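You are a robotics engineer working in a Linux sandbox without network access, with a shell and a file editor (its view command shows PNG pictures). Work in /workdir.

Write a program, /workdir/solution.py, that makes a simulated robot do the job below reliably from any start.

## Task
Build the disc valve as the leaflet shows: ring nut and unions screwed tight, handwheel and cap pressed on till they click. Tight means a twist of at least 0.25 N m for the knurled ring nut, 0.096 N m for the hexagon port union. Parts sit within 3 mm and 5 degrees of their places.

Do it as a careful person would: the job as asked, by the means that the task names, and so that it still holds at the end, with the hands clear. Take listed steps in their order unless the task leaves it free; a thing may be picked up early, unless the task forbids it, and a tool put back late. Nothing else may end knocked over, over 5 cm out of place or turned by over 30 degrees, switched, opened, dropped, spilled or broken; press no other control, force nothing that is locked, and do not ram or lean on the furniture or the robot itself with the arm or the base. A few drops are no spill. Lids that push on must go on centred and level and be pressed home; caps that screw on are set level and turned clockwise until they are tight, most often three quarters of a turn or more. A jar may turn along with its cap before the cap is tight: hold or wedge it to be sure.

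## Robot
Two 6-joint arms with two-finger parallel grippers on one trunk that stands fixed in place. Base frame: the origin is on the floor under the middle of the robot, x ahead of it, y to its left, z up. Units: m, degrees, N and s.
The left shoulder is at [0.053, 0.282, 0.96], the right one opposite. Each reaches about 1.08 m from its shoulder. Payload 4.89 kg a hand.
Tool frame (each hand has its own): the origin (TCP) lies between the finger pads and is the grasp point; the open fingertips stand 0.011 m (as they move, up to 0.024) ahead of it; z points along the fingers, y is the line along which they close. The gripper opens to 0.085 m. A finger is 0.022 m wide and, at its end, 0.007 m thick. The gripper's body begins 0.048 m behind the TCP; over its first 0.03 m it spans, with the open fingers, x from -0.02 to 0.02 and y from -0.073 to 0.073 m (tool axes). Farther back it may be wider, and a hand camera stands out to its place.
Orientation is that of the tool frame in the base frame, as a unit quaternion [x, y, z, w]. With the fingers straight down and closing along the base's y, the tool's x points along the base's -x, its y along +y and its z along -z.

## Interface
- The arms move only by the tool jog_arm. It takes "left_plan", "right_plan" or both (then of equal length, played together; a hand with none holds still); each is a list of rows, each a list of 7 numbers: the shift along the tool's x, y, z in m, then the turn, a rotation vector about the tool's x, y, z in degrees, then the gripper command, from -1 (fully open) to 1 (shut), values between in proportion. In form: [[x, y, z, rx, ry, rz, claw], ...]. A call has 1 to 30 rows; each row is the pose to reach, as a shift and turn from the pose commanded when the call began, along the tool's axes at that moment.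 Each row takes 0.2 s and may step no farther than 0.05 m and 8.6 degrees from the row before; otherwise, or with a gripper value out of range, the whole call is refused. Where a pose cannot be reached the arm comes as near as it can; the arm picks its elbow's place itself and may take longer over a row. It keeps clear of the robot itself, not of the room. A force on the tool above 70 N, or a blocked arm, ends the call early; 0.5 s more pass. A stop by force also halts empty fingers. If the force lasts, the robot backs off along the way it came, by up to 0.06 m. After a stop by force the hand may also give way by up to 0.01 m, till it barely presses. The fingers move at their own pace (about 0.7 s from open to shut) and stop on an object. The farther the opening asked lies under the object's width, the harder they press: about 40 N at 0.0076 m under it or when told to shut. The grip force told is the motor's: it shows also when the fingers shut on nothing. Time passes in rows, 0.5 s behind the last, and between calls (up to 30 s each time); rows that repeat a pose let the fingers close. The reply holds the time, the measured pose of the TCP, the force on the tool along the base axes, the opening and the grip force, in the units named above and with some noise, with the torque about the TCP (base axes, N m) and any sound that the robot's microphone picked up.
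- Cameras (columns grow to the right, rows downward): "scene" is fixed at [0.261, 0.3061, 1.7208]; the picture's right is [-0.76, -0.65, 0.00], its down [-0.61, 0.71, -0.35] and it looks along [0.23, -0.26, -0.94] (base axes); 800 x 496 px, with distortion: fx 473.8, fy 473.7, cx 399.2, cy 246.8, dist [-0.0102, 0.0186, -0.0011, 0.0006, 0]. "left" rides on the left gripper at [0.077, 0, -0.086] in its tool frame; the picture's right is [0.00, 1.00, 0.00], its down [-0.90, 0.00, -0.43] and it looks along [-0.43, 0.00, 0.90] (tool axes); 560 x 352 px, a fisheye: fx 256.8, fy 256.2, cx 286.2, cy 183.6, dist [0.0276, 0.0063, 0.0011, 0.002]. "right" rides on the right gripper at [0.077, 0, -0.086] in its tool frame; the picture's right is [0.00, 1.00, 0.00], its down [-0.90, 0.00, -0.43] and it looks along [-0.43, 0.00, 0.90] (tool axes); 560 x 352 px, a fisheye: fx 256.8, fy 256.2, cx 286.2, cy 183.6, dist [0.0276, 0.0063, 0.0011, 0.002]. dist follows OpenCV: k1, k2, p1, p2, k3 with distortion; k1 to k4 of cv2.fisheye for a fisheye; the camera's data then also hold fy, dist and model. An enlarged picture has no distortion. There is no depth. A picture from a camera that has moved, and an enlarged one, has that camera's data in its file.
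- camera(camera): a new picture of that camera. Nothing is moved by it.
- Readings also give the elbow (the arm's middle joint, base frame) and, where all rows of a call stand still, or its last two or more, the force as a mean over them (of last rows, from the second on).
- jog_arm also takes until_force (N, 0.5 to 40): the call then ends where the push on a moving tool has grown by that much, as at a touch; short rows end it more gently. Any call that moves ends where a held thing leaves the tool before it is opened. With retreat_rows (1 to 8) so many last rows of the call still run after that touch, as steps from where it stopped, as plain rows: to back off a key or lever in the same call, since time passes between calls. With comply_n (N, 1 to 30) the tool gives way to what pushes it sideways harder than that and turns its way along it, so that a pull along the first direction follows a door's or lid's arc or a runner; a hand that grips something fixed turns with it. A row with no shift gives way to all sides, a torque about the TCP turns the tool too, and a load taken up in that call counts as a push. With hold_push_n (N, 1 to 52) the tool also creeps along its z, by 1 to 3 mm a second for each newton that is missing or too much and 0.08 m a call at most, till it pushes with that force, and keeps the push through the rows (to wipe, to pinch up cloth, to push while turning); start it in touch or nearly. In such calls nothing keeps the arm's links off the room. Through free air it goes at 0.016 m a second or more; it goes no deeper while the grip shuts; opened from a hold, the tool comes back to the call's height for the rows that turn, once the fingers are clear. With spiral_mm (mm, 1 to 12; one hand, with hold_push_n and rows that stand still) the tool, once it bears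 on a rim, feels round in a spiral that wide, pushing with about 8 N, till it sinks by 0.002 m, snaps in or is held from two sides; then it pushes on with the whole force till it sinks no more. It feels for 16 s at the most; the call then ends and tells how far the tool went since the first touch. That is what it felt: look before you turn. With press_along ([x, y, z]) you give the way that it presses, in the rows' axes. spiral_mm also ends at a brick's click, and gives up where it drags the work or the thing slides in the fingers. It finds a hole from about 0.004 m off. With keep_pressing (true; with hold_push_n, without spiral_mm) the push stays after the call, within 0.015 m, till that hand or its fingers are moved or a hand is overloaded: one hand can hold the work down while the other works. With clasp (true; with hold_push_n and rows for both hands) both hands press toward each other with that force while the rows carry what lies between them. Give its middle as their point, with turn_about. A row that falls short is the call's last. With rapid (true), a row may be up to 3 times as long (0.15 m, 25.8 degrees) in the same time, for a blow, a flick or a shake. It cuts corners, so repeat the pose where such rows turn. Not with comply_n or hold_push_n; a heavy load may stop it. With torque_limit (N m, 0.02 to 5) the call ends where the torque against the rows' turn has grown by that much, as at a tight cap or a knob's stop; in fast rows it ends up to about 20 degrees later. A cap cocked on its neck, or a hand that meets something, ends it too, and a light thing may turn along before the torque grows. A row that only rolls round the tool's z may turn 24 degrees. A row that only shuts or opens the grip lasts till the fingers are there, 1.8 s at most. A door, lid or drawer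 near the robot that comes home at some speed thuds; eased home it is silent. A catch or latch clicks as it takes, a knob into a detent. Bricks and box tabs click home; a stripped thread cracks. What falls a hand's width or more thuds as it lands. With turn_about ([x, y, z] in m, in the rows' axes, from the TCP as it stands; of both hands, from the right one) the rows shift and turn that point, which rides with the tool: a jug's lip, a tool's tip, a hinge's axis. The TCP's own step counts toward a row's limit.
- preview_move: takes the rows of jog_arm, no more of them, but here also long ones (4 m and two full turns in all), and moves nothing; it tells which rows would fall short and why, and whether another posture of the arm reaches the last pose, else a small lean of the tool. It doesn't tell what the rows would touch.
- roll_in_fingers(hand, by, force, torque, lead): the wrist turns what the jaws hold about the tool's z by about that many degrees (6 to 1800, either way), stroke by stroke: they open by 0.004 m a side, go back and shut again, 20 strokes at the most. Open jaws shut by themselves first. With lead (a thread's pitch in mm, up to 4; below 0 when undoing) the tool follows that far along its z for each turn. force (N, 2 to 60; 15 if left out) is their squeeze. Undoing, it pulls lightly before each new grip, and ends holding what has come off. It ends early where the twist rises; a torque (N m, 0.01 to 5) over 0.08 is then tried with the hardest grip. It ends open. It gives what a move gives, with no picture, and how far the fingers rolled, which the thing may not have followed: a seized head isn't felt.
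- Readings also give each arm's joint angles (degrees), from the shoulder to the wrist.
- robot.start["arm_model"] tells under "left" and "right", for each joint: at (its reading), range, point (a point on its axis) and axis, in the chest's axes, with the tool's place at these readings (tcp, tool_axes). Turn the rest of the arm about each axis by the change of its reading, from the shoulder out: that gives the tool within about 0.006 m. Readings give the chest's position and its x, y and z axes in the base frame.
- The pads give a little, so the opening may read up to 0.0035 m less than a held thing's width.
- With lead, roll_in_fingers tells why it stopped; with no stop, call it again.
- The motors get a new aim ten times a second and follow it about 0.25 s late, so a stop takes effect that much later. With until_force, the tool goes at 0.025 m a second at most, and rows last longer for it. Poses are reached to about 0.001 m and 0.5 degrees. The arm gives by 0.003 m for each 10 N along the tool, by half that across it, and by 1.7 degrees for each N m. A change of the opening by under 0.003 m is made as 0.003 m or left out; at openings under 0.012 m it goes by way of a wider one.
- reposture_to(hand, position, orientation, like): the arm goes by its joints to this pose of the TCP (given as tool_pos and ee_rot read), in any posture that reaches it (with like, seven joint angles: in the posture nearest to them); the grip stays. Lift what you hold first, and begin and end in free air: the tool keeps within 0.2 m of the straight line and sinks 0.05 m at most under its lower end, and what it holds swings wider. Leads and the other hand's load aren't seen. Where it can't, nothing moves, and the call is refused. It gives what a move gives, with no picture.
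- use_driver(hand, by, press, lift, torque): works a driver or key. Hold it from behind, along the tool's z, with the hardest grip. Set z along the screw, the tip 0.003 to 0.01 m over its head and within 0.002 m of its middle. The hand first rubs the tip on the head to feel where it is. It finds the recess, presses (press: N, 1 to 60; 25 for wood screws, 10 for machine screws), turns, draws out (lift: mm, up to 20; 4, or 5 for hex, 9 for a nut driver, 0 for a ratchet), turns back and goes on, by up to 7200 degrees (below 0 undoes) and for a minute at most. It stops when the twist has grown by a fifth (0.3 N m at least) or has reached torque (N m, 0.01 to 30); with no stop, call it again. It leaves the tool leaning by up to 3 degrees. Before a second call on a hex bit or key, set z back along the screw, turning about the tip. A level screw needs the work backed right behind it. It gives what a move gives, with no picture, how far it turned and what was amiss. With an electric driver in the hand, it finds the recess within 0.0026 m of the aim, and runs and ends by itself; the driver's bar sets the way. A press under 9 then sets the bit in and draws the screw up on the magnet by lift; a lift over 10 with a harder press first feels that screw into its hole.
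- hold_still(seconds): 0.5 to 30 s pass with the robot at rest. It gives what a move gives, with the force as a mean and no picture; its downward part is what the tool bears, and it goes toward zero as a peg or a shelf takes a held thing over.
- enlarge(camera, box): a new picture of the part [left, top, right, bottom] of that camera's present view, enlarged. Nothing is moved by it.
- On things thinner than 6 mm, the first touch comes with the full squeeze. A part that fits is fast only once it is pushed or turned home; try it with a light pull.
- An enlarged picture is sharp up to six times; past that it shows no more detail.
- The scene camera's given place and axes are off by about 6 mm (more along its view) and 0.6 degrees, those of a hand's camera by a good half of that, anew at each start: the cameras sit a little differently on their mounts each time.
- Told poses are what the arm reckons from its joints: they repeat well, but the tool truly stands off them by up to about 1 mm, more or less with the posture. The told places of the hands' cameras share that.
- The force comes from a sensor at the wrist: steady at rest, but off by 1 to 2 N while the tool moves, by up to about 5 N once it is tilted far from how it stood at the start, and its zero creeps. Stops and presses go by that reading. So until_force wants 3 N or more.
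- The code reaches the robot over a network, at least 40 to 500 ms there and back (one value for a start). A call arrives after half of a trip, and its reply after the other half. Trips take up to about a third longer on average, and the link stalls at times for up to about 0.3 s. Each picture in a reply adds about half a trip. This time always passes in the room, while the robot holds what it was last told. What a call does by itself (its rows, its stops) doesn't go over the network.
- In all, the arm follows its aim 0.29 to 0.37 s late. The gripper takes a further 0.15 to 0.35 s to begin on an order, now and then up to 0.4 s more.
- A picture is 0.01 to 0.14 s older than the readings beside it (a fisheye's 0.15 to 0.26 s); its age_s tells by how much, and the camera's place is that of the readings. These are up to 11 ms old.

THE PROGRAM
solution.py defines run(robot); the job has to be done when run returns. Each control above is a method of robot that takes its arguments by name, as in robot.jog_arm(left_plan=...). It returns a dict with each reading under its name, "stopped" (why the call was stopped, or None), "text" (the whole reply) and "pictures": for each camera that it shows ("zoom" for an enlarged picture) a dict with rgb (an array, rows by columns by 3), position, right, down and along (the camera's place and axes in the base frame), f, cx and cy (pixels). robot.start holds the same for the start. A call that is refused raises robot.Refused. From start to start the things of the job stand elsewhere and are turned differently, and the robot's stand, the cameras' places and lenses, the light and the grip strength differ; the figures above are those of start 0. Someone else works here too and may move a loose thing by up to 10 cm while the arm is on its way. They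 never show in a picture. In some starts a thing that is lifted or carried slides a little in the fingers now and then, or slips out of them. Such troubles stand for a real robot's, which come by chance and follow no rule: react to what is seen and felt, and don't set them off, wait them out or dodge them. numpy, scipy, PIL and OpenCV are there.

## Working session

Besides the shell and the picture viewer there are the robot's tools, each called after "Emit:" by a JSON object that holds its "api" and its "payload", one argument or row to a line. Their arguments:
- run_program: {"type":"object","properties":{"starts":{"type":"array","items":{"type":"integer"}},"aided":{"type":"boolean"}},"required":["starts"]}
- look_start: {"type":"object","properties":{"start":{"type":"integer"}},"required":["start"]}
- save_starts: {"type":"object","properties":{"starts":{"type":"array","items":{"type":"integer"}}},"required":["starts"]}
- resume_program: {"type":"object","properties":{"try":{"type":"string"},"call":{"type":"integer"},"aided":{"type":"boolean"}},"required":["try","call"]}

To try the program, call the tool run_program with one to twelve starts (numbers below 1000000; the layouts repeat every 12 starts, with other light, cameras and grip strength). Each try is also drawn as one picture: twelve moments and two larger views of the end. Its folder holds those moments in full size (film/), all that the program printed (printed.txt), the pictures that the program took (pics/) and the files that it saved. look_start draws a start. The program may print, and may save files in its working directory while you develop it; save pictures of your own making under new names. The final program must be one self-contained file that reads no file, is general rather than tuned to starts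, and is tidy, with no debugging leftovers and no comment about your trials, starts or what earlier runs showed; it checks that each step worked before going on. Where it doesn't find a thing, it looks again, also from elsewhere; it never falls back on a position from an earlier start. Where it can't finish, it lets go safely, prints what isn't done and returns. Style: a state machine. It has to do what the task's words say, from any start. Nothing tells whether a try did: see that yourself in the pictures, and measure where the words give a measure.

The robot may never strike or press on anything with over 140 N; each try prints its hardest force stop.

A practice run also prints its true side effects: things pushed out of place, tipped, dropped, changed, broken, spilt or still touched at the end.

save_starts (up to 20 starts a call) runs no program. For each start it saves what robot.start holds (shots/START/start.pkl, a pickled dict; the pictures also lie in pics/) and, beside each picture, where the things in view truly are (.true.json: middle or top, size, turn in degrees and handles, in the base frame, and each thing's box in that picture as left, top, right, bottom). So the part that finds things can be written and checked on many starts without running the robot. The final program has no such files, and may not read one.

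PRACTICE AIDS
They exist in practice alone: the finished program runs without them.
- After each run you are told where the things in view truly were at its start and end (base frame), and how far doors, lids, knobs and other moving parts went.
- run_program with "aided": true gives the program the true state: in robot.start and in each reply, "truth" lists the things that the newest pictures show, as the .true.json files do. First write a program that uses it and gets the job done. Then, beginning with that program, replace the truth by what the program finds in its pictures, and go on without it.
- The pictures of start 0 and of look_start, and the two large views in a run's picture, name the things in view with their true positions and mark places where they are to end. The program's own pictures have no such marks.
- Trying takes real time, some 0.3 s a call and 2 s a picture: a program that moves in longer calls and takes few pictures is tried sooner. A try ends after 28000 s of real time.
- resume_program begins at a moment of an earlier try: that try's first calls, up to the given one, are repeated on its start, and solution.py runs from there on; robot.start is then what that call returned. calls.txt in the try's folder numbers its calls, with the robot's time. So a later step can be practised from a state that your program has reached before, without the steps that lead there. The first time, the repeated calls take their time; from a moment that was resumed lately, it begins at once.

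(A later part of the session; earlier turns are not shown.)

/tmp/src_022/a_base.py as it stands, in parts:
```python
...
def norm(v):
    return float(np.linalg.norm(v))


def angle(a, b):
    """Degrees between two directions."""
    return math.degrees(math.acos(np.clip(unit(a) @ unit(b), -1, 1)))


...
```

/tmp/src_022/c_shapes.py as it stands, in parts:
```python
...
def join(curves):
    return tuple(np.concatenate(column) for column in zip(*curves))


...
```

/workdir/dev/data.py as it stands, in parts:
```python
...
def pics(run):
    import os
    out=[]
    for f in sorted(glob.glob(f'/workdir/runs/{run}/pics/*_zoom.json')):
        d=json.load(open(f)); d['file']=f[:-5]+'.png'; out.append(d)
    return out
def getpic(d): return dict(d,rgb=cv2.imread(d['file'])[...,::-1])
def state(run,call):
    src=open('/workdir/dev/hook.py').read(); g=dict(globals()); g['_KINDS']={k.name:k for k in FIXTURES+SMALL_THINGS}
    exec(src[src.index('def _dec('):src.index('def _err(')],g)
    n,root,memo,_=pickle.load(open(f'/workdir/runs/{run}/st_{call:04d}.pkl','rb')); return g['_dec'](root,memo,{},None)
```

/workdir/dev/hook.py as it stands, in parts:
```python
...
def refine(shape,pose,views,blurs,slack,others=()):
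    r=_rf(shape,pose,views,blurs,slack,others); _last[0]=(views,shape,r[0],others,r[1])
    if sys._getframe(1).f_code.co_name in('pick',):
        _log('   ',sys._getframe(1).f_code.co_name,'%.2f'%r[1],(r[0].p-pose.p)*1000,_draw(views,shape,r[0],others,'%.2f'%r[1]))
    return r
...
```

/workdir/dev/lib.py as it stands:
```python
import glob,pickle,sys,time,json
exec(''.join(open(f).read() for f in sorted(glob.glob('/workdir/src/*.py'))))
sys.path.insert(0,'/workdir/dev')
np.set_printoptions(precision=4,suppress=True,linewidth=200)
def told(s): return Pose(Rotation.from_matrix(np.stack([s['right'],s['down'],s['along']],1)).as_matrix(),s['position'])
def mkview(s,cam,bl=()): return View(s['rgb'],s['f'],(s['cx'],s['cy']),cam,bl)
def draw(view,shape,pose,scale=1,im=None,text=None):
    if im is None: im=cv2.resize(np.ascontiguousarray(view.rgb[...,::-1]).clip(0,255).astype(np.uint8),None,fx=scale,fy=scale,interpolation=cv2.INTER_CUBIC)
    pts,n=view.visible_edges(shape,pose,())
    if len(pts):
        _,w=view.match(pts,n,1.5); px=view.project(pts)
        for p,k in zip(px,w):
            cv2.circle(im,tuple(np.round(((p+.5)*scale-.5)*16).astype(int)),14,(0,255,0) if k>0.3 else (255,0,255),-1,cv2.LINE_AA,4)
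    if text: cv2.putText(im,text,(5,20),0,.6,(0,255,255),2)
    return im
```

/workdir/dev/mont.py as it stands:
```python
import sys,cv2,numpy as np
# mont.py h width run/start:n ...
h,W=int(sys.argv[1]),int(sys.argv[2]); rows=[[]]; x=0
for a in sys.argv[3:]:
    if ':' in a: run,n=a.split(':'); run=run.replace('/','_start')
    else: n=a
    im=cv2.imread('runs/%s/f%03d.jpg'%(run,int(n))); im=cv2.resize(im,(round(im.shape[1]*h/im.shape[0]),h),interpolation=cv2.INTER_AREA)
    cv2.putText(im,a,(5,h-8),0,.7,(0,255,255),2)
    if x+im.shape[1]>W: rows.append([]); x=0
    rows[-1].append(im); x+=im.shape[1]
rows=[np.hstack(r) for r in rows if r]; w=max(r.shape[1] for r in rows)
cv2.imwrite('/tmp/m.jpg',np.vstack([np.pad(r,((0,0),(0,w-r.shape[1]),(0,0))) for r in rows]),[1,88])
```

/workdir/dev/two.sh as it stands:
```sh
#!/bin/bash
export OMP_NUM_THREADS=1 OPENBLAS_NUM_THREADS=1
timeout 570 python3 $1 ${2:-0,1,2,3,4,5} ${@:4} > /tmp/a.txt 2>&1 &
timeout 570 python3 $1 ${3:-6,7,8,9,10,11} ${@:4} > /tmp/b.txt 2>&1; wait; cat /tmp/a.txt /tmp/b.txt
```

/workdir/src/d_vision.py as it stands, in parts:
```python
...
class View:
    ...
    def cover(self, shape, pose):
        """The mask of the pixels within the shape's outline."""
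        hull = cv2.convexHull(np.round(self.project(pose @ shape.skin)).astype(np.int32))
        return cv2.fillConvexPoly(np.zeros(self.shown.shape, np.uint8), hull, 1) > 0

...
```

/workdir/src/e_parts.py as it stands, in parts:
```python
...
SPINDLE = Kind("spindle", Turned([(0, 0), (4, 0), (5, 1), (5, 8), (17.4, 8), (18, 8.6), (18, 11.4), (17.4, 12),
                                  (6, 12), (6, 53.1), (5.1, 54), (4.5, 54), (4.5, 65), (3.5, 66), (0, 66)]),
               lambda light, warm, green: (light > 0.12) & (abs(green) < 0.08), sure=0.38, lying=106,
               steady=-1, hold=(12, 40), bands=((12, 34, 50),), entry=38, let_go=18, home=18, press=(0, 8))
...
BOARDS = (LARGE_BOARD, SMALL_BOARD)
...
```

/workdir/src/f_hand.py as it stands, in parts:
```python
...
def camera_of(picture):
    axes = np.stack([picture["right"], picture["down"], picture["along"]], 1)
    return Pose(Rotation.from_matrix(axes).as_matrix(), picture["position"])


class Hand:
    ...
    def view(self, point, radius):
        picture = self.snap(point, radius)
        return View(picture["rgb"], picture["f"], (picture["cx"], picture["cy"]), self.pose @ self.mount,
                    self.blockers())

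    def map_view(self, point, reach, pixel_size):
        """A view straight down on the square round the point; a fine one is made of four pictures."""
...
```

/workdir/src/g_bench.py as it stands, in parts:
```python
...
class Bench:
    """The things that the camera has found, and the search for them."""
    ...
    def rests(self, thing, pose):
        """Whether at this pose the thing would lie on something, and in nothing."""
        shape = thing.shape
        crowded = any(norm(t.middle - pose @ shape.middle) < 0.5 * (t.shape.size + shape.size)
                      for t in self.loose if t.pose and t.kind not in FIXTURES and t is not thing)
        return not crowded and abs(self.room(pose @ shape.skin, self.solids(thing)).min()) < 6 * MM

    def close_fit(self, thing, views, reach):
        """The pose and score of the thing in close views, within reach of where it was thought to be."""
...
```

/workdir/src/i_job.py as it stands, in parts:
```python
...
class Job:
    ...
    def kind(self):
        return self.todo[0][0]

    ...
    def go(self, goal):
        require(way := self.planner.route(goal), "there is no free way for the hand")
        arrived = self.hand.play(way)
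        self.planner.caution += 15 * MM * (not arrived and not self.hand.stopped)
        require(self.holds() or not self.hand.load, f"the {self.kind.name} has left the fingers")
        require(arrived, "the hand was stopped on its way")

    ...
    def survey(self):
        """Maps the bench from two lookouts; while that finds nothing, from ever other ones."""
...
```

View /tmp/m.jpg

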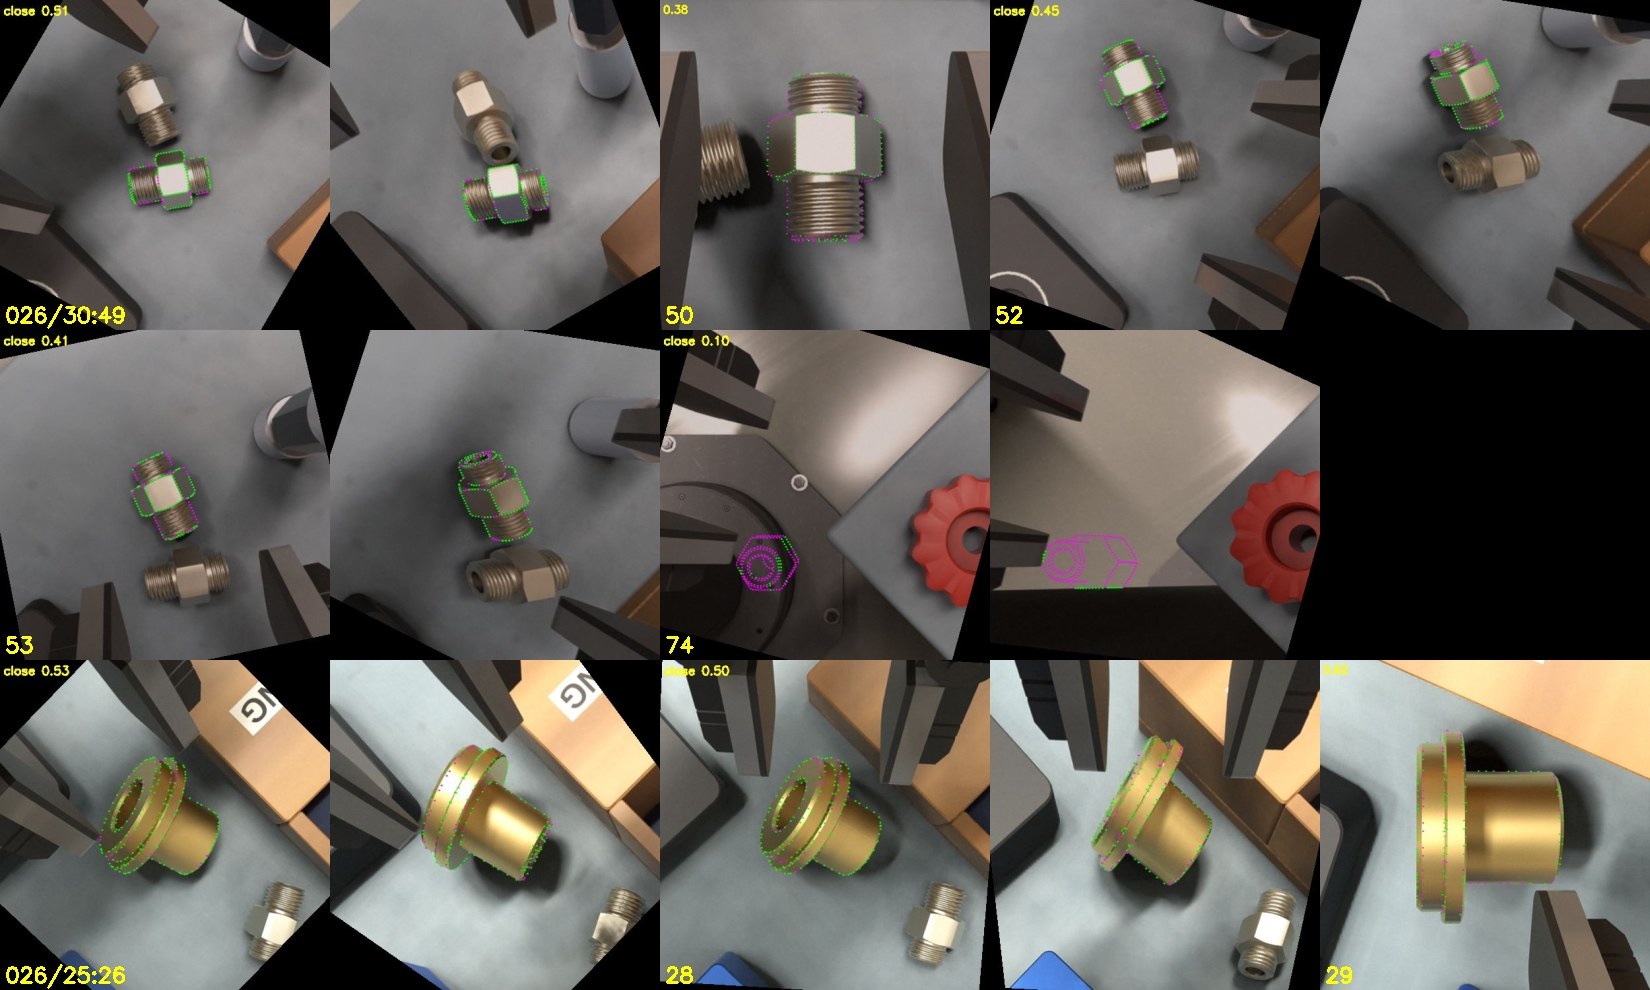

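```bash
cd /workdir; ls runs/026_start15/pics | sed -n 9,16p; cat runs/026_start15/pics/060*.json runs/026_start15/pics/061*.json| head -c 1500; sed -n 56,70p runs/026_start15/calls.txt; ls runs/026_start15 | grep -v "^f[0-9]" | tr '\n' ' '; cat dev/a1.py | head -40; head -30 dev/a3.py
```

```text
007_zoom.json
007_zoom.png
011_zoom.json
011_zoom.png
014_zoom.json
014_zoom.png
016_zoom.json
016_zoom.png
56 116.0 s jog_arm
57 117.0 s hold_still
58 118.4 s jog_arm
59 120.1 s jog_arm
60 124.7 s jog_arm
61 124.7 s enlarge
62 124.8 s enlarge
63 124.9 s enlarge
64 125.0 s enlarge
65 129.2 s jog_arm
66 129.3 s enlarge
67 129.4 s enlarge
68 129.5 s enlarge
69 129.6 s enlarge
70 151.3 s jog_arm
calls.txt film film.png log.txt pics printed.txt solution.py st st_0017.pkl st_0027.pkl st_0031.pkl st_0036.pkl st_0043.pkl st_0046.pkl st_0050.pkl st_0055.pkl st_0056.pkl st_0059.pkl st_0069.pkl st_0079.pkl st_0089.pkl st_0100.pkl st_0104.pkl st_0110.pkl st_0117.pkl st_0120.pkl st_0124.pkl st_0129.pkl st_0136.pkl st_0139.pkl st_0143.pkl st_0148.pkl st_0154.pkl st_0160.pkl st_0167.pkl st_0170.pkl st_0174.pkl st_0179.pkl st_0188.pkl st_0191.pkl st_0221.pkl st_0230.pkl st_0255.pkl st_0258.pkl st_0262.pkl st_0267.pkl st_0273.pkl st_0277.pkl st_0282.pkl st_0292.pkl st_0295.pkl st_0334.pkl st_0336.pkl st_0361.pkl st_0364.pkl st_0368.pkl st_0373.pkl st_0374.pkl st_0377.pkl st_0387.pkl st_0391.pkl st_0396.pkl st_0402.pkl st_0406.pkl st_0411.pkl st_0417.pkl st_0421.pkl st_0426.pkl st_0436.pkl st_0439.pkl st_0478.pkl st_0480.pkl st_0504.pkl st_0507.pkl st_0511.pkl st_0514.pkl st_0518.pkl st_0522.pkl st_0524.pkl st_0534.pkl st_0538.pkl st_0542.pkl st_0549.pkl st_0552.pkl st_0561.pkl st_0564.pkl st_0568.pkl st_0570.pkl st_0580.pkl st_0584.pkl st_0586.pkl st_0588.pkl st_0592.pkl st_0596.pkl st_0600.pkl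 st_0602.pkl st_0613.pkl st_0618.pkl st_0623.pkl st_0630.pkl st_0633.pkl st_0642.pkl st_0645.pkl exec(open('/workdir/dev/data.py').read())
import tracemalloc
run=sys.argv[2] if len(sys.argv)>2 else '022_start0'
L=open(f'/workdir/runs/{run}/log.txt').read()
calls=[int(c) for c in re.findall(r'== survey .*? call (\d+)',L)]
C=[l.split() for l in open(f'/workdir/runs/{run}/calls.txt')]; enl=[int(c[0]) for c in C if c[-1]=='enlarge']; P=pics(run); assert len(P)==len(enl)
byc=dict(zip(enl,P))
for k in map(int,sys.argv[1].split(',')):
    c=calls[k]; job=state(run,c); b=job.bench; h=job.hand; t0=time.time()
    if not b.body.pose: continue
    S=[getpic(byc[e]) for e in enl if e>c][:8]
    centre=np.array([*np.mean(b.footholds,axis=0),b.top])+0.12*(job.searches>1)*level(137*job.searches)
    V=[]
    for T in (S[:4],S[4:]):
        tool=camera_of(T[0])@h.told_mount.inv; v=overhead(T,tool@h.mount,centre,.32,.00065); v.blockers=[(gripper(h.opening),tool)]; V.append(v)
    def show(tag):
        for v in V:
            o=[]
            for t in b.loose:
                if t.pose and t.kind in FIXTURES:
                    p,s=refine(t.shape,t.pose,[v],[4,2.5,1.5,1,.6],b.LEVEL,b.solids(t)); o.append('%s %.0f (%.1f %.1f %.2f)'%(KN[t.kind],s*100,*((p.p-t.pose.p)[:2]*1000),heading(p.R[:,0])-heading(t.pose.R[:,0])))
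            print('  ',tag,', '.join(o))
    print(c); show('pre')
    c0=[v.camera for v in V]
    b.align(V[0],[b.body]); b.take_stock(V[:1],centre,.32,FIXTURES[:1]+FIXTURES[2:]); b.align(V[1],[t for t in b.loose if t.kind in FIXTURES])
    print('   cam',[np.round(np.array(a.gap(v.camera))*[1000,1],2) for a,v in zip(c0,V)])
    show('post')
    b.take_stock(V,centre,.32,FIXTURES); b.take_stock(V,centre,.32,SMALL_THINGS,[k for k,_ in job.todo],SUPPORTS if job.searches else BOARDS)
    print('   %.0fs'%(time.time()-t0),', '.join('%s %s'%(KN[t.kind],'%.0f'%(t.score*100) if t.pose else 'LOST') for t in b.loose),flush=True)
exec(open('/workdir/dev/data.py').read())
import tracemalloc,resource
rss=lambda:resource.getrusage(0).ru_maxrss/1024
run='022_start0'; C=[l.split() for l in open(f'/workdir/runs/{run}/calls.txt')]; enl=[int(c[0]) for c in C if c[-1]=='enlarge']; byc=dict(zip(enl,pics(run)))
c=27; job=state(run,c); b=job.bench; h=job.hand
S=[getpic(byc[e]) for e in enl if e>c][:8]; print('base',rss())
#tracemalloc.start()
def mark(t): cur,pk=tracemalloc.get_traced_memory(); print(t,'cur %.0f peak %.0f rss %.0f  %.1fs'%(cur/1e6,pk/1e6,rss(),time.time()-T0[0])); tracemalloc.reset_peak(); T0[0]=time.time()
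T0=[time.time()]
centre=np.array([*np.mean(b.footholds,axis=0),b.top]); V=[]
for T in (S[:4],S[4:]):
    tool=camera_of(T[0])@h.told_mount.inv; v=overhead(T,tool@h.mount,centre,.32,.00065); v.blockers=[(gripper(h.opening),tool)]; V.append(v); mark('overhead')
b.align(V[0],[BODY]); b.take_stock(V[:1],centre,.32,SUPPORTS); b.align(V[1],SUPPORTS); mark('align')
for t in b.loose:
    if t.kind is CASE: t.pose=None
b.take_stock(V,centre,.32,FIXTURES); mark('fixtures')
b.take_stock(V,centre,.32,SMALL_THINGS,[k for k,_ in job.todo],SUPPORTS); mark('small')
print(', '.join('%s %s'%(KN[t.kind],'%.0f'%(t.score*100) if t.pose else 'LOST') for t in b.loose))cat: 'runs/026_start15/pics/060*.json': No such file or directory
cat: 'runs/026_start15/pics/061*.json': No such file or directory
```

```bash
cd /workdir; cat dev/data.py; ls runs/026_start15/pics | wc -l; ls runs/026_start15/pics | sed -n 1,60p | tr '\n' ' '; cat runs/026_start15/pics/007_zoom.json; df -h /workdir | tail -1
```

```text
exec(open('/workdir/dev/lib.py').read())
def load(i,run='021'):
    D=pickle.load(open(f'/workdir/runs/{run}_start{i}/data.pkl','rb')); D['M']=Pose(*D['mount']); D['B']=Pose(*D['body']); return D
def mosaic(D,S,target,reach=.3,px=.0006,M=None):
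    tool=Pose(*S[0]['tool']); tool=Pose(camera_R(S[0])@D['told'][0].T,tool.p)
    v=overhead(S,tool@(M or D['M']),target,reach,px); v.blockers.append((gripper(S[0]['opening']),tool)); return v
def camera_R(s): return told(s).R
KD=dict(leaflet=LEAFLET,body=BODY,case=CASE,big=LARGE_BOARD,small=SMALL_BOARD,wheel=HANDWHEEL,bonnet=BONNET,ring=RING_GAUGE,nut=NUT,seat=SEAT,spindle=SPINDLE,bearing=BEARING,plug=PLUG_GAUGE,union=UNION,cap=CAP)
SH={n:k.shape for n,k in KD.items()}; KN={k:n for n,k in KD.items()}
NAME=dict(seat='white valve seat',spindle='slotted valve spindle',bearing='bronze thrust bearing',bonnet='brass valve bonnet',nut='knurled ring nut',wheel='red valve handwheel',cap='white handwheel cap',union='hexagon port union',body='blue valve body',leaflet='disc valve leaflet',case='wooden gauge case',big='black kit board',small='black kit board',ring='steel ring gauge',plug='steel plug gauge')
def truths(D,n):
    T=D['T'][NAME[n]]
    if n in('big','small'): T=[t for t in T if (t['size'][0]>.18)==(n=='big')]
    return T
def miss(D,n,P):
    best=None
    for t in truths(D,n):
        c=np.array(t['centre']); m=P@SH[n].middle
        if n=='leaflet': m=P@[0,.0965,.1325]
        if n=='body': m=P@[0,0,.019]
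        e=(norm(m-c)*1000,angle(P.z,UP)-t['tilt'])
        if best is None or e[0]<best[0]: best=e
    return best
def pics(run):
    import os
    out=[]
    for f in sorted(glob.glob(f'/workdir/runs/{run}/pics/*_zoom.json')):
        d=json.load(open(f)); d['file']=f[:-5]+'.png'; out.append(d)
    return out
def getpic(d): return dict(d,rgb=cv2.imread(d['file'])[...,::-1])
def state(run,call):
    src=open('/workdir/dev/hook.py').read(); g=dict(globals()); g['_KINDS']={k.name:k for k in FIXTURES+SMALL_THINGS}
    exec(src[src.index('def _dec('):src.index('def _err(')],g)
    n,root,memo,_=pickle.load(open(f'/workdir/runs/{run}/st_{call:04d}.pkl','rb')); return g['_dec'](root,memo,{},None)
420
000_left.json 000_left.png 000_right.json 000_right.png 000_scene.json 000_scene.png 003_scene.json 003_scene.png 007_zoom.json 007_zoom.png 011_zoom.json 011_zoom.png 014_zoom.json 014_zoom.png 016_zoom.json 016_zoom.png 019_zoom.json 019_zoom.png 022_zoom.json 022_zoom.png 024_zoom.json 024_zoom.png 025_zoom.json 025_zoom.png 027_zoom.json 027_zoom.png 028_zoom.json 028_zoom.png 030_zoom.json 030_zoom.png 031_zoom.json 031_zoom.png 032_zoom.json 032_zoom.png 033_zoom.json 033_zoom.png 036_zoom.json 036_zoom.png 038_zoom.json 038_zoom.png 042_zoom.json 042_zoom.png 047_zoom.json 047_zoom.png 048_zoom.json 048_zoom.png 056_zoom.json 056_zoom.png 057_zoom.json 057_zoom.png 059_zoom.json 059_zoom.png 062_zoom.json 062_zoom.png 065_zoom.json 065_zoom.png 076_zoom.json 076_zoom.png 077_zoom.json 077_zoom.png {"position": [0.5028, 0.0157, 1.2426], "right": [-0.7047, 0.7095, 0.0006], "down": [0.6842, 0.6793, 0.2653], "along": [0.1878, 0.1873, -0.9642], "f": 315.5, "cx": 280.3, "cy": 325.4, "age_s": 0.237}/dev/vda        252G  4.2G   77G   6% /
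```

```bash
cd /workdir; cat > dev/rp.py <<'E'
exec(open('/workdir/dev/data.py').read())
def replay(run,call):
    """job at that state, with snap/go replaced by the saved pictures"""
    C=[l.split() for l in open(f'/workdir/runs/{run}/calls.txt')]; enl=[int(c[0]) for c in C if c[-1]=='enlarge']; P=pics(run); assert len(P)==len(enl)
    queue=[p for e,p in zip(enl,P) if e>call]; job=state(run,call); h=job.hand
    def sync():
        h.pose=camera_of(queue[0])@h.told_mount.inv
    def snap(point,radius): sync(); return getpic(queue.pop(0))
    h.snap=snap; job.go=lambda goal: sync(); h.grip=lambda o: setattr(h,'opening',o)
    return job
def stock(b): return ', '.join('%s %s'%(KN[t.kind],'%.0f'%(t.score*100) if t.pose else 'LOST') for t in b.loose)
def calls_of(run,name): return [int(c) for c in re.findall(r'== %s .*?call (\d+)'%name,open(f'/workdir/runs/{run}/log.txt').read())]
E
cat > /tmp/r1.py <<'E'
exec(open('/workdir/dev/rp.py').read())
job=replay('026_start15',110); job0=replay('026_start15',104); T=job0.part.pose; print('true',T.p,T.z,job0.part.middle)
_bs=busy_spots
def busy_spots(*a):
    r=_bs(*a); print('spots',(r-job0.part.middle)[:,:2]*1000); return r
_fit=Bench.fit
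def fit(s,kind,guess,views,tints):
    r=_fit(s,kind,guess,views,tints)
    if kind is SPINDLE and norm(guess@kind.shape.middle-job0.part.middle)<.04: print('  g %.0f %.0f -> %.2f %.0f %.0f'%(norm(guess@kind.shape.middle-job0.part.middle)*1000,angle(guess.z,T.z),r[0],norm(r[2]@kind.shape.middle-job0.part.middle)*1000,angle(r[2].z,T.z)))
    G['v']=views,tints
    return r
Bench.fit=fit; G={}
for c in map(int,sys.argv[1].split(',')):
    job=replay('026_start15',c); t0=time.time(); job.survey(); print(c,stock(job.bench),time.time()-t0)
    r=_fit(job.bench,SPINDLE,T,*G['v']); print('at truth',r[0],job.bench.rests(job.part,r[2]))
E
dev/two.sh /tmp/r1.py 59 69,79
```

```text
Traceback (most recent call last):
  File "/tmp/r1.py", line 2, in <module>
    job=replay('026_start15',110); job0=replay('026_start15',104); T=job0.part.pose; print('true',T.p,T.z,job0.part.middle)
  File "<string>", line 5, in replay
  File "<string>", line 34, in state
  File "<string>", line 7, in _dec
  File "<string>", line 7, in _dec
  File "<string>", line 9, in _dec
  File "<string>", line 9, in <genexpr>
  File "<string>", line 9, in _dec
  File "<string>", line 9, in <genexpr>
  File "<string>", line 4, in _dec
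KeyError: 'wall'
Traceback (most recent call last):
  File "/tmp/r1.py", line 2, in <module>
    job=replay('026_start15',110); job0=replay('026_start15',104); T=job0.part.pose; print('true',T.p,T.z,job0.part.middle)
  File "<string>", line 5, in replay
  File "<string>", line 34, in state
  File "<string>", line 7, in _dec
  File "<string>", line 7, in _dec
  File "<string>", line 9, in _dec
  File "<string>", line 9, in <genexpr>
  File "<string>", line 9, in _dec
  File "<string>", line 9, in <genexpr>
  File "<string>", line 4, in _dec
KeyError: 'wall'
```

```bash
cd /workdir; sed -i "s/g\['_KINDS'\]={k.name:k for k in FIXTURES+SMALL_THINGS}/g['_KINDS']={k.name:k for k in FIXTURES+SMALL_THINGS+(Kind('wall',WALL),)}/" dev/data.py; dev/two.sh /tmp/r1.py 59 69,79
```

```text
true [ 0.5045 -0.0591  0.759 ] [-0.3826  0.798   0.4657] [ 0.4919 -0.0327  0.7743]
spots [[  -9.2087  -11.1712]
 [  54.7913  240.8288]
 [-201.2087  204.8288]
 [-215.2087  106.8288]]
  g 31 94 -> 0.17 37 96
  g 10 17 -> 0.24 5 9
  g 13 33 -> 0.25 16 36
  g 25 74 -> 0.13 24 73
59 leaflet 61, body 69, case 88, big 71, small 56, wheel 55, bonnet 63, ring 42, nut 83, bearing 54, plug 45, cap 57, union 41, union 35, spindle LOST 17.81089687347412
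at truth 0.4113159435082472 True
true [ 0.5045 -0.0591  0.759 ] [-0.3826  0.798   0.4657] [ 0.4919 -0.0327  0.7743]
spots [[  -9.4682  -12.4886]
 [-191.4682  153.5114]
 [ 214.5318  303.5114]
 [  54.5318  237.5114]]
  g 23 88 -> 0.24 25 88
  g 8 3 -> 0.44 2 0
69 leaflet 68, body 68, case 90, big 71, small 47, wheel 59, bonnet 64, ring 48, nut 86, bearing 54, plug 43, cap 64, union 44, union 32, spindle 44 22.912279844284058
at truth 0.4492562814666785 True
spots [[ -5.2388 -15.9277]
 [ 56.7612 236.0723]
 [ 82.7612 176.0723]
 [144.7612 230.0723]]
  g 32 94 -> 0.22 32 96
  g 34 87 -> 0.27 36 95
  g 28 71 -> 0.23 34 74
79 leaflet 70, body 69, case 91, big 77, small 46, wheel 57, bonnet 68, ring 48, nut 79, bearing 56, plug LOST, cap 58, union 35, union 27, spindle LOST 23.524112701416016
at truth 0.436712255535404 True
```

```bash
cd /workdir; cat > /tmp/r2.py <<'E'
exec(open('/workdir/dev/rp.py').read())
def raw(b,view):
    tones=np.log(cv2.medianBlur(np.uint8(np.minimum(view.rgb/2,255)),7)+np.float32(2)); r,g,bl=np.moveaxis(tones,2,0)
    return [(r+g+bl)/3,r-bl,g-(r+bl)/2]
def black(b,view):
    m=np.any([view.cover(t.shape,t.pose) for t in b.loose if t.pose and t.kind in BOARDS],axis=0)&view.shown
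    return np.array([np.median(t[m]) for t in raw(b,view)]) if m.sum()>3000 else None
for s in sys.argv[1].split(','):
    run='026_start'+s; job=replay(run,calls_of(run,'survey')[0]); b=job.bench; centre=np.array([*np.mean(b.footholds,axis=0),b.top]); R=[]
    for k in range(2):
        job.go(0); R.append(black(b,job.hand.map_view(centre,.32,.00065)))
    print(s,R); ref=np.mean(R,0)
    for c in calls_of(run,'inspect'):
        job=replay(run,c); part=job.part; V=[]; mid=part.middle
        for k in range(2): job.go(0); V.append(job.hand.map_view(mid,.055,.00022))
        pose,sc=job.bench.close_fit(part,V,.025) if 0 else refine(part.shape,part.pose,V,[1.5,1,.6,.4,.25],[3,3,3,8,8,8])
        o=[]
        for v in V:
            m=v.cover(part.shape,pose)&v.shown; T=[t[m]-r for t,r in zip(raw(job.bench,v),ref)]; bl=black(job.bench,v)
            o.append('%.2f med %s board %s'%(part.kind.tint(*T).mean(),np.round([np.median(t) for t in T],2),None if bl is None else np.round(bl-ref,2)))
        print('  ',c,KN[part.kind],'%.2f'%sc,' | '.join(o))
E
dev/two.sh /tmp/r2.py 15,25 30,32; python3 dev/mont.py 330 1660 026/15:102 113 115
```

```text
15 [array([ 3.9031,  0.1366, -0.0105], dtype=float32), array([ 3.5343,  0.1417, -0.0135], dtype=float32)]
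   27 seat 0.65 0.62 med [0.54 0.07 0.02] board [-0.29  0.01  0.01] | 0.81 med [ 1.08 -0.04  0.02] board [-0.04  0.04  0.02]
   46 spindle 0.61 0.53 med [ 0.15 -0.   -0.  ] board [-0.03  0.02 -0.  ] | 0.56 med [ 0.15 -0.04  0.  ] board [ 0.1   0.01 -0.01]
   100 spindle 0.47 0.65 med [ 0.24 -0.09 -0.01] board [ 0.01  0.02 -0.01] | 0.40 med [ 0.03 -0.11 -0.01] board [-0.44  0.04 -0.02]
   120 bearing 0.52 0.77 med [-0.16  0.73  0.01] board [-0.53  0.02  0.01] | 0.92 med [0.27 0.63 0.02] board [-0.1  -0.02  0.  ]
   139 bonnet 0.55 0.89 med [-0.    0.69  0.16] board [-0.16  0.02  0.  ] | 0.50 med [0.88 0.16 0.09] board [0.1  0.01 0.  ]
   170 nut 0.76 0.74 med [0.14 0.12 0.03] board [-0.2   0.02  0.01] | 0.73 med [ 1.11 -0.04  0.03] board [-0.07  0.    0.01]
   258 union 0.50 0.84 med [ 0.36 -0.03  0.03] board [-0.19 -0.02  0.  ] | 0.59 med [0.04 0.15 0.05] board [-0.93 -0.06 -0.01]
   273 union 0.59 0.88 med [0.89 0.01 0.02] board [ 0.1  -0.01 -0.  ] | 0.67 med [0.16 0.18 0.04] board [-0.49 -0.01 -0.01]
   364 union 0.46 0.72 med [0.07 0.11 0.04] board [-0.05 -0.01  0.  ] | 0.82 med [0.16 0.08 0.04] board [-0.16 -0.    0.  ]
   387 union 0.53 0.57 med [0.   0.11 0.04] board [-0.16 -0.01  0.  ] | 0.76 med [0.23 0.06 0.04] board [ 0.07 -0.01 -0.01]
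   402 union 0.45 0.78 med [0.12 0.08 0.02] board [ 0.03 -0.01  0.  ] | 0.76 med [0.06 0.17 0.03] board [-0.41 -0.01 -0.01]
   417 union 0.61 0.90 med [ 0.9  -0.01  0.02] board [ 0.08 -0.01  0.  ] | 0.69 med [0.27 0.17 0.04] board [-0.3  -0.02 -0.  ]
   507 wheel 0.75 0.88 med [ 0.12  0.85 -0.35] board [ 0.03  0.02 -0.01] | 0.92 med [-0.38  1.22 -0.44] board [-0.33  0.02 -0.01]
   514 wheel 0.05 0.00 med [0.12 0.01 0.  ] board [0.1 0.  0. ] | 0.00 med [-0.52  0.02  0.  ] board [-0.4  0.  -0. ]
   518 wheel 0.09 0.00 med [ 0.31 -0.12  0.02] board [0.08 0.01 0.  ] | 0.00 med [-0.02 -0.14  0.02] board [-0.13  0.    0.  ]
   534 wheel 0.65 0.88 med [-0.32  0.96 -0.37] board [-0.3   0.02 -0.  ] | 0.91 med [ 0.25  0.79 -0.32] board [ 0.14  0.01 -0.01]
   564 cap 0.28 0.01 med [-0.16  0.49  0.01] board None | 0.32 med [-0.05  0.79  0.03] board None
   580 cap 0.27 0.00 med [-0.27  0.55  0.01] board None | 0.33 med [0.03 0.8  0.05] board None
   613 cap 0.41 0.96 med [0.99 0.02 0.02] board [ 0.1  -0.01 -0.01] | 0.73 med [0.78 0.03 0.02] board [-0.07 -0.01  0.  ]
25 [array([4.0652, 0.0841, 0.0148], dtype=float32), array([3.6627, 0.087 , 0.0163], dtype=float32)]
   27 seat 0.66 0.53 med [0.52 0.06 0.02] board [-0.23  0.01  0.  ] | 0.80 med [ 0.95 -0.02  0.01] board [0.04 0.01 0.01]
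   46 spindle 0.61 0.71 med [ 0.29 -0.   -0.  ] board [0.18 0.01 0.  ] | 0.69 med [ 0.22 -0.04 -0.01] board [ 0.17  0.   -0.  ]
   65 bearing 0.64 0.88 med [0.1  0.72 0.02] board [0.13 0.01 0.  ] | 0.67 med [0.23 0.74 0.01] board [0.36 0.01 0.  ]
   84 bonnet 0.55 0.90 med [-0.01  0.63  0.15] board [-0.24  0.01  0.01] | 0.76 med [0.19 0.48 0.14] board [-0.2  -0.02  0.01]
   100 bonnet 0.57 0.91 med [0.02 0.61 0.15] board [-0.1   0.    0.01] | 0.82 med [0.21 0.57 0.14] board [ 0.26 -0.02  0.  ]
   116 bonnet 0.58 0.90 med [-0.05  0.61  0.15] board [-0.29  0.    0.  ] | 0.85 med [0.06 0.54 0.14] board [-0.04  0.    0.  ]
   131 bonnet 0.70 0.54 med [0.81 0.21 0.09] board [ 0.13 -0.    0.  ] | 0.99 med [0.26 0.69 0.17] board [-0.13 -0.01  0.  ]
   150 nut 0.73 0.76 med [0.92 0.02 0.01] board [-0.11  0.01  0.  ] | 0.76 med [0.46 0.14 0.04] board [-0.18  0.02  0.01]
   237 union 0.53 0.94 med [0.37 0.03 0.04] board [ 0.21 -0.01  0.  ] | 0.64 med [-0.07  0.19  0.05] board [-0.37 -0.01 -0.  ]
   252 union 0.60 0.86 med [0.66 0.05 0.02] board [-0.05 -0.    0.  ] | 0.75 med [0.24 0.11 0.03] board [ 0.03 -0.    0.  ]
   345 union 0.37 0.89 med [ 0.41 -0.02  0.03] board [-0.37 -0.    0.  ] | 0.88 med [0.33 0.14 0.04] board [-0.54  0.01  0.01]
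   360 union 0.48 0.65 med [0.08 0.16 0.04] board [-0.47  0.01  0.  ] | 0.80 med [0.27 0.12 0.03] board [0.07 0.   0.  ]
   375 union 0.49 0.88 med [0.78 0.04 0.02] board [0.09 0.   0.  ] | 0.79 med [0.29 0.18 0.04] board [-0.32 -0.    0.  ]
   461 wheel 0.64 0.86 med [-0.22  0.97 -0.37] board [ 0.08  0.03 -0.  ] | 0.91 med [ 0.24  0.66 -0.27] board [ 0.17  0.02 -0.  ]
   492 cap 0.64 0.93 med [0.74 0.04 0.02] board [-0.15 -0.02  0.01] | 0.80 med [ 0.94 -0.07  0.01] board [-0.66  0.03  0.  ]
30 [array([ 3.5535,  0.1411, -0.0298], dtype=float32), array([ 3.5153,  0.1372, -0.0317], dtype=float32)]
   27 seat 0.63 0.91 med [0.97 0.03 0.02] board [-0.05  0.02  0.  ] | 0.80 med [0.89 0.06 0.02] board [-0.18  0.04  0.01]
   46 spindle 0.58 0.87 med [ 0.72 -0.03 -0.  ] board [ 0.04  0.01 -0.  ] | 0.73 med [ 0.35 -0.01 -0.  ] board [-0.33  0.02 -0.  ]
   65 bearing 0.64 0.78 med [0.61 0.5  0.03] board [-0.39  0.03  0.01] | 0.96 med [0.08 0.81 0.01] board [-0.18 -0.01  0.  ]
   84 bonnet 0.68 0.93 med [0.51 0.59 0.15] board [-0.05  0.02  0.  ] | 0.99 med [0.22 0.71 0.17] board [-0.37  0.02  0.01]
   103 nut 0.70 0.76 med [1.01 0.05 0.03] board [-0.09  0.02  0.  ] | 0.75 med [0.49 0.15 0.04] board [-0.27  0.04  0.01]
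   191 union 0.47 0.79 med [0.15 0.14 0.04] board [-0.36  0.02 -0.  ] | 0.74 med [0.19 0.14 0.04] board [-0.09  0.02 -0.  ]
   208 union 0.15 0.71 med [ 0.39 -0.06  0.02] board [-0.24  0.01 -0.  ] | 0.64 med [ 0.48 -0.06  0.03] board [-0.01  0.01 -0.01]
   230 union 0.46 0.80 med [0.34 0.02 0.03] board [ 0.19  0.   -0.  ] | 0.75 med [0.19 0.16 0.05] board [-0.63  0.02  0.01]
   235 union 0.47 0.78 med [0.19 0.09 0.04] board [-0.4   0.03 -0.  ] | 0.71 med [0.07 0.16 0.04] board None
   249 union 0.61 0.84 med [0.69 0.12 0.03] board [-0.19 -0.   -0.  ] | 0.70 med [0.22 0.2  0.05] board [-0.7   0.01  0.01]
   341 union 0.03 0.50 med [0.31 0.02 0.02] board None | 1.00 med [0.67 0.05 0.04] board None
   358 union 0.21 0.72 med [ 0.44 -0.05  0.03] board [ 0.19 -0.   -0.  ] | 0.64 med [0.31 0.11 0.04] board [-0.63  0.02  0.01]
   374 union 0.47 0.87 med [ 0.88 -0.02  0.02] board [-0.57  0.    0.  ] | 0.82 med [0.59 0.12 0.03] board [-0.43  0.   -0.01]
   468 wheel 0.70 0.87 med [ 0.01  0.84 -0.34] board [-0.51  0.04  0.01] | 0.91 med [-0.5   1.13 -0.4 ] board [-0.52 -0.02 -0.  ]
   499 cap 0.70 0.99 med [0.99 0.04 0.02] board [-0.48  0.05  0.01] | 0.71 med [0.61 0.07 0.02] board [-0.16  0.04  0.02]
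32 [array([ 3.6627,  0.0741, -0.0117], dtype=float32), array([ 3.4227,  0.0741, -0.0107], dtype=float32)]
   27 seat 0.50 0.40 med [0.46 0.08 0.02] board [-0.37  0.02  0.01] | 0.80 med [1.15 0.02 0.02] board [0.2  0.01 0.  ]
   46 spindle 0.41 0.67 med [ 0.27 -0.01 -0.  ] board [ 0.07  0.01 -0.  ] | 0.57 med [ 0.15 -0.02  0.  ] board [ 0.1   0.01 -0.  ]
   65 bearing 0.61 0.78 med [0.15 0.61 0.01] board [-0.14  0.   -0.  ] | 0.94 med [0.04 0.77 0.  ] board [-0.39 -0.03 -0.  ]
   84 bonnet 0.55 0.91 med [0.11 0.68 0.16] board [-0.07  0.02  0.01] | 0.48 med [1.02 0.14 0.06] board [0.21 0.01 0.  ]
   103 nut 0.66 0.75 med [0.57 0.13 0.03] board [-0.18  0.02  0.01] | 0.81 med [1.18 0.01 0.04] board [-0.07  0.01  0.01]
   190 union 0.25 0.62 med [ 0.2  -0.02  0.03] board [-0.4   0.45 -0.24] | 0.79 med [0.28 0.04 0.03] board [-0.14  0.04 -0.03]
   205 union 0.58 0.89 med [ 0.97 -0.03  0.02] board [-0.12  0.04 -0.01] | 0.77 med [0.25 0.16 0.04] board [-0.53  0.92 -0.42]
   304 union 0.23 0.81 med [ 0.51 -0.05  0.03] board [ 0.15 -0.   -0.  ] | 0.53 med [0.08 0.09 0.04] board [-0.16 -0.   -0.02]
   319 union 0.59 0.89 med [0.77 0.08 0.03] board [-0.11 -0.01 -0.  ] | 0.88 med [0.39 0.18 0.04] board [-0.41  0.    0.01]
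   419 wheel 0.65 0.86 med [ 0.1   0.75 -0.31] board [-0.09 -0.01 -0.02] | 0.90 med [ 0.33  0.77 -0.32] board [-0.04  0.   -0.  ]
   450 cap 0.48 0.96 med [0.87 0.04 0.01] board [-0.19 -0.01  0.01] | 0.81 med [1.26 0.01 0.02] board [-0.01  0.   -0.  ]
```

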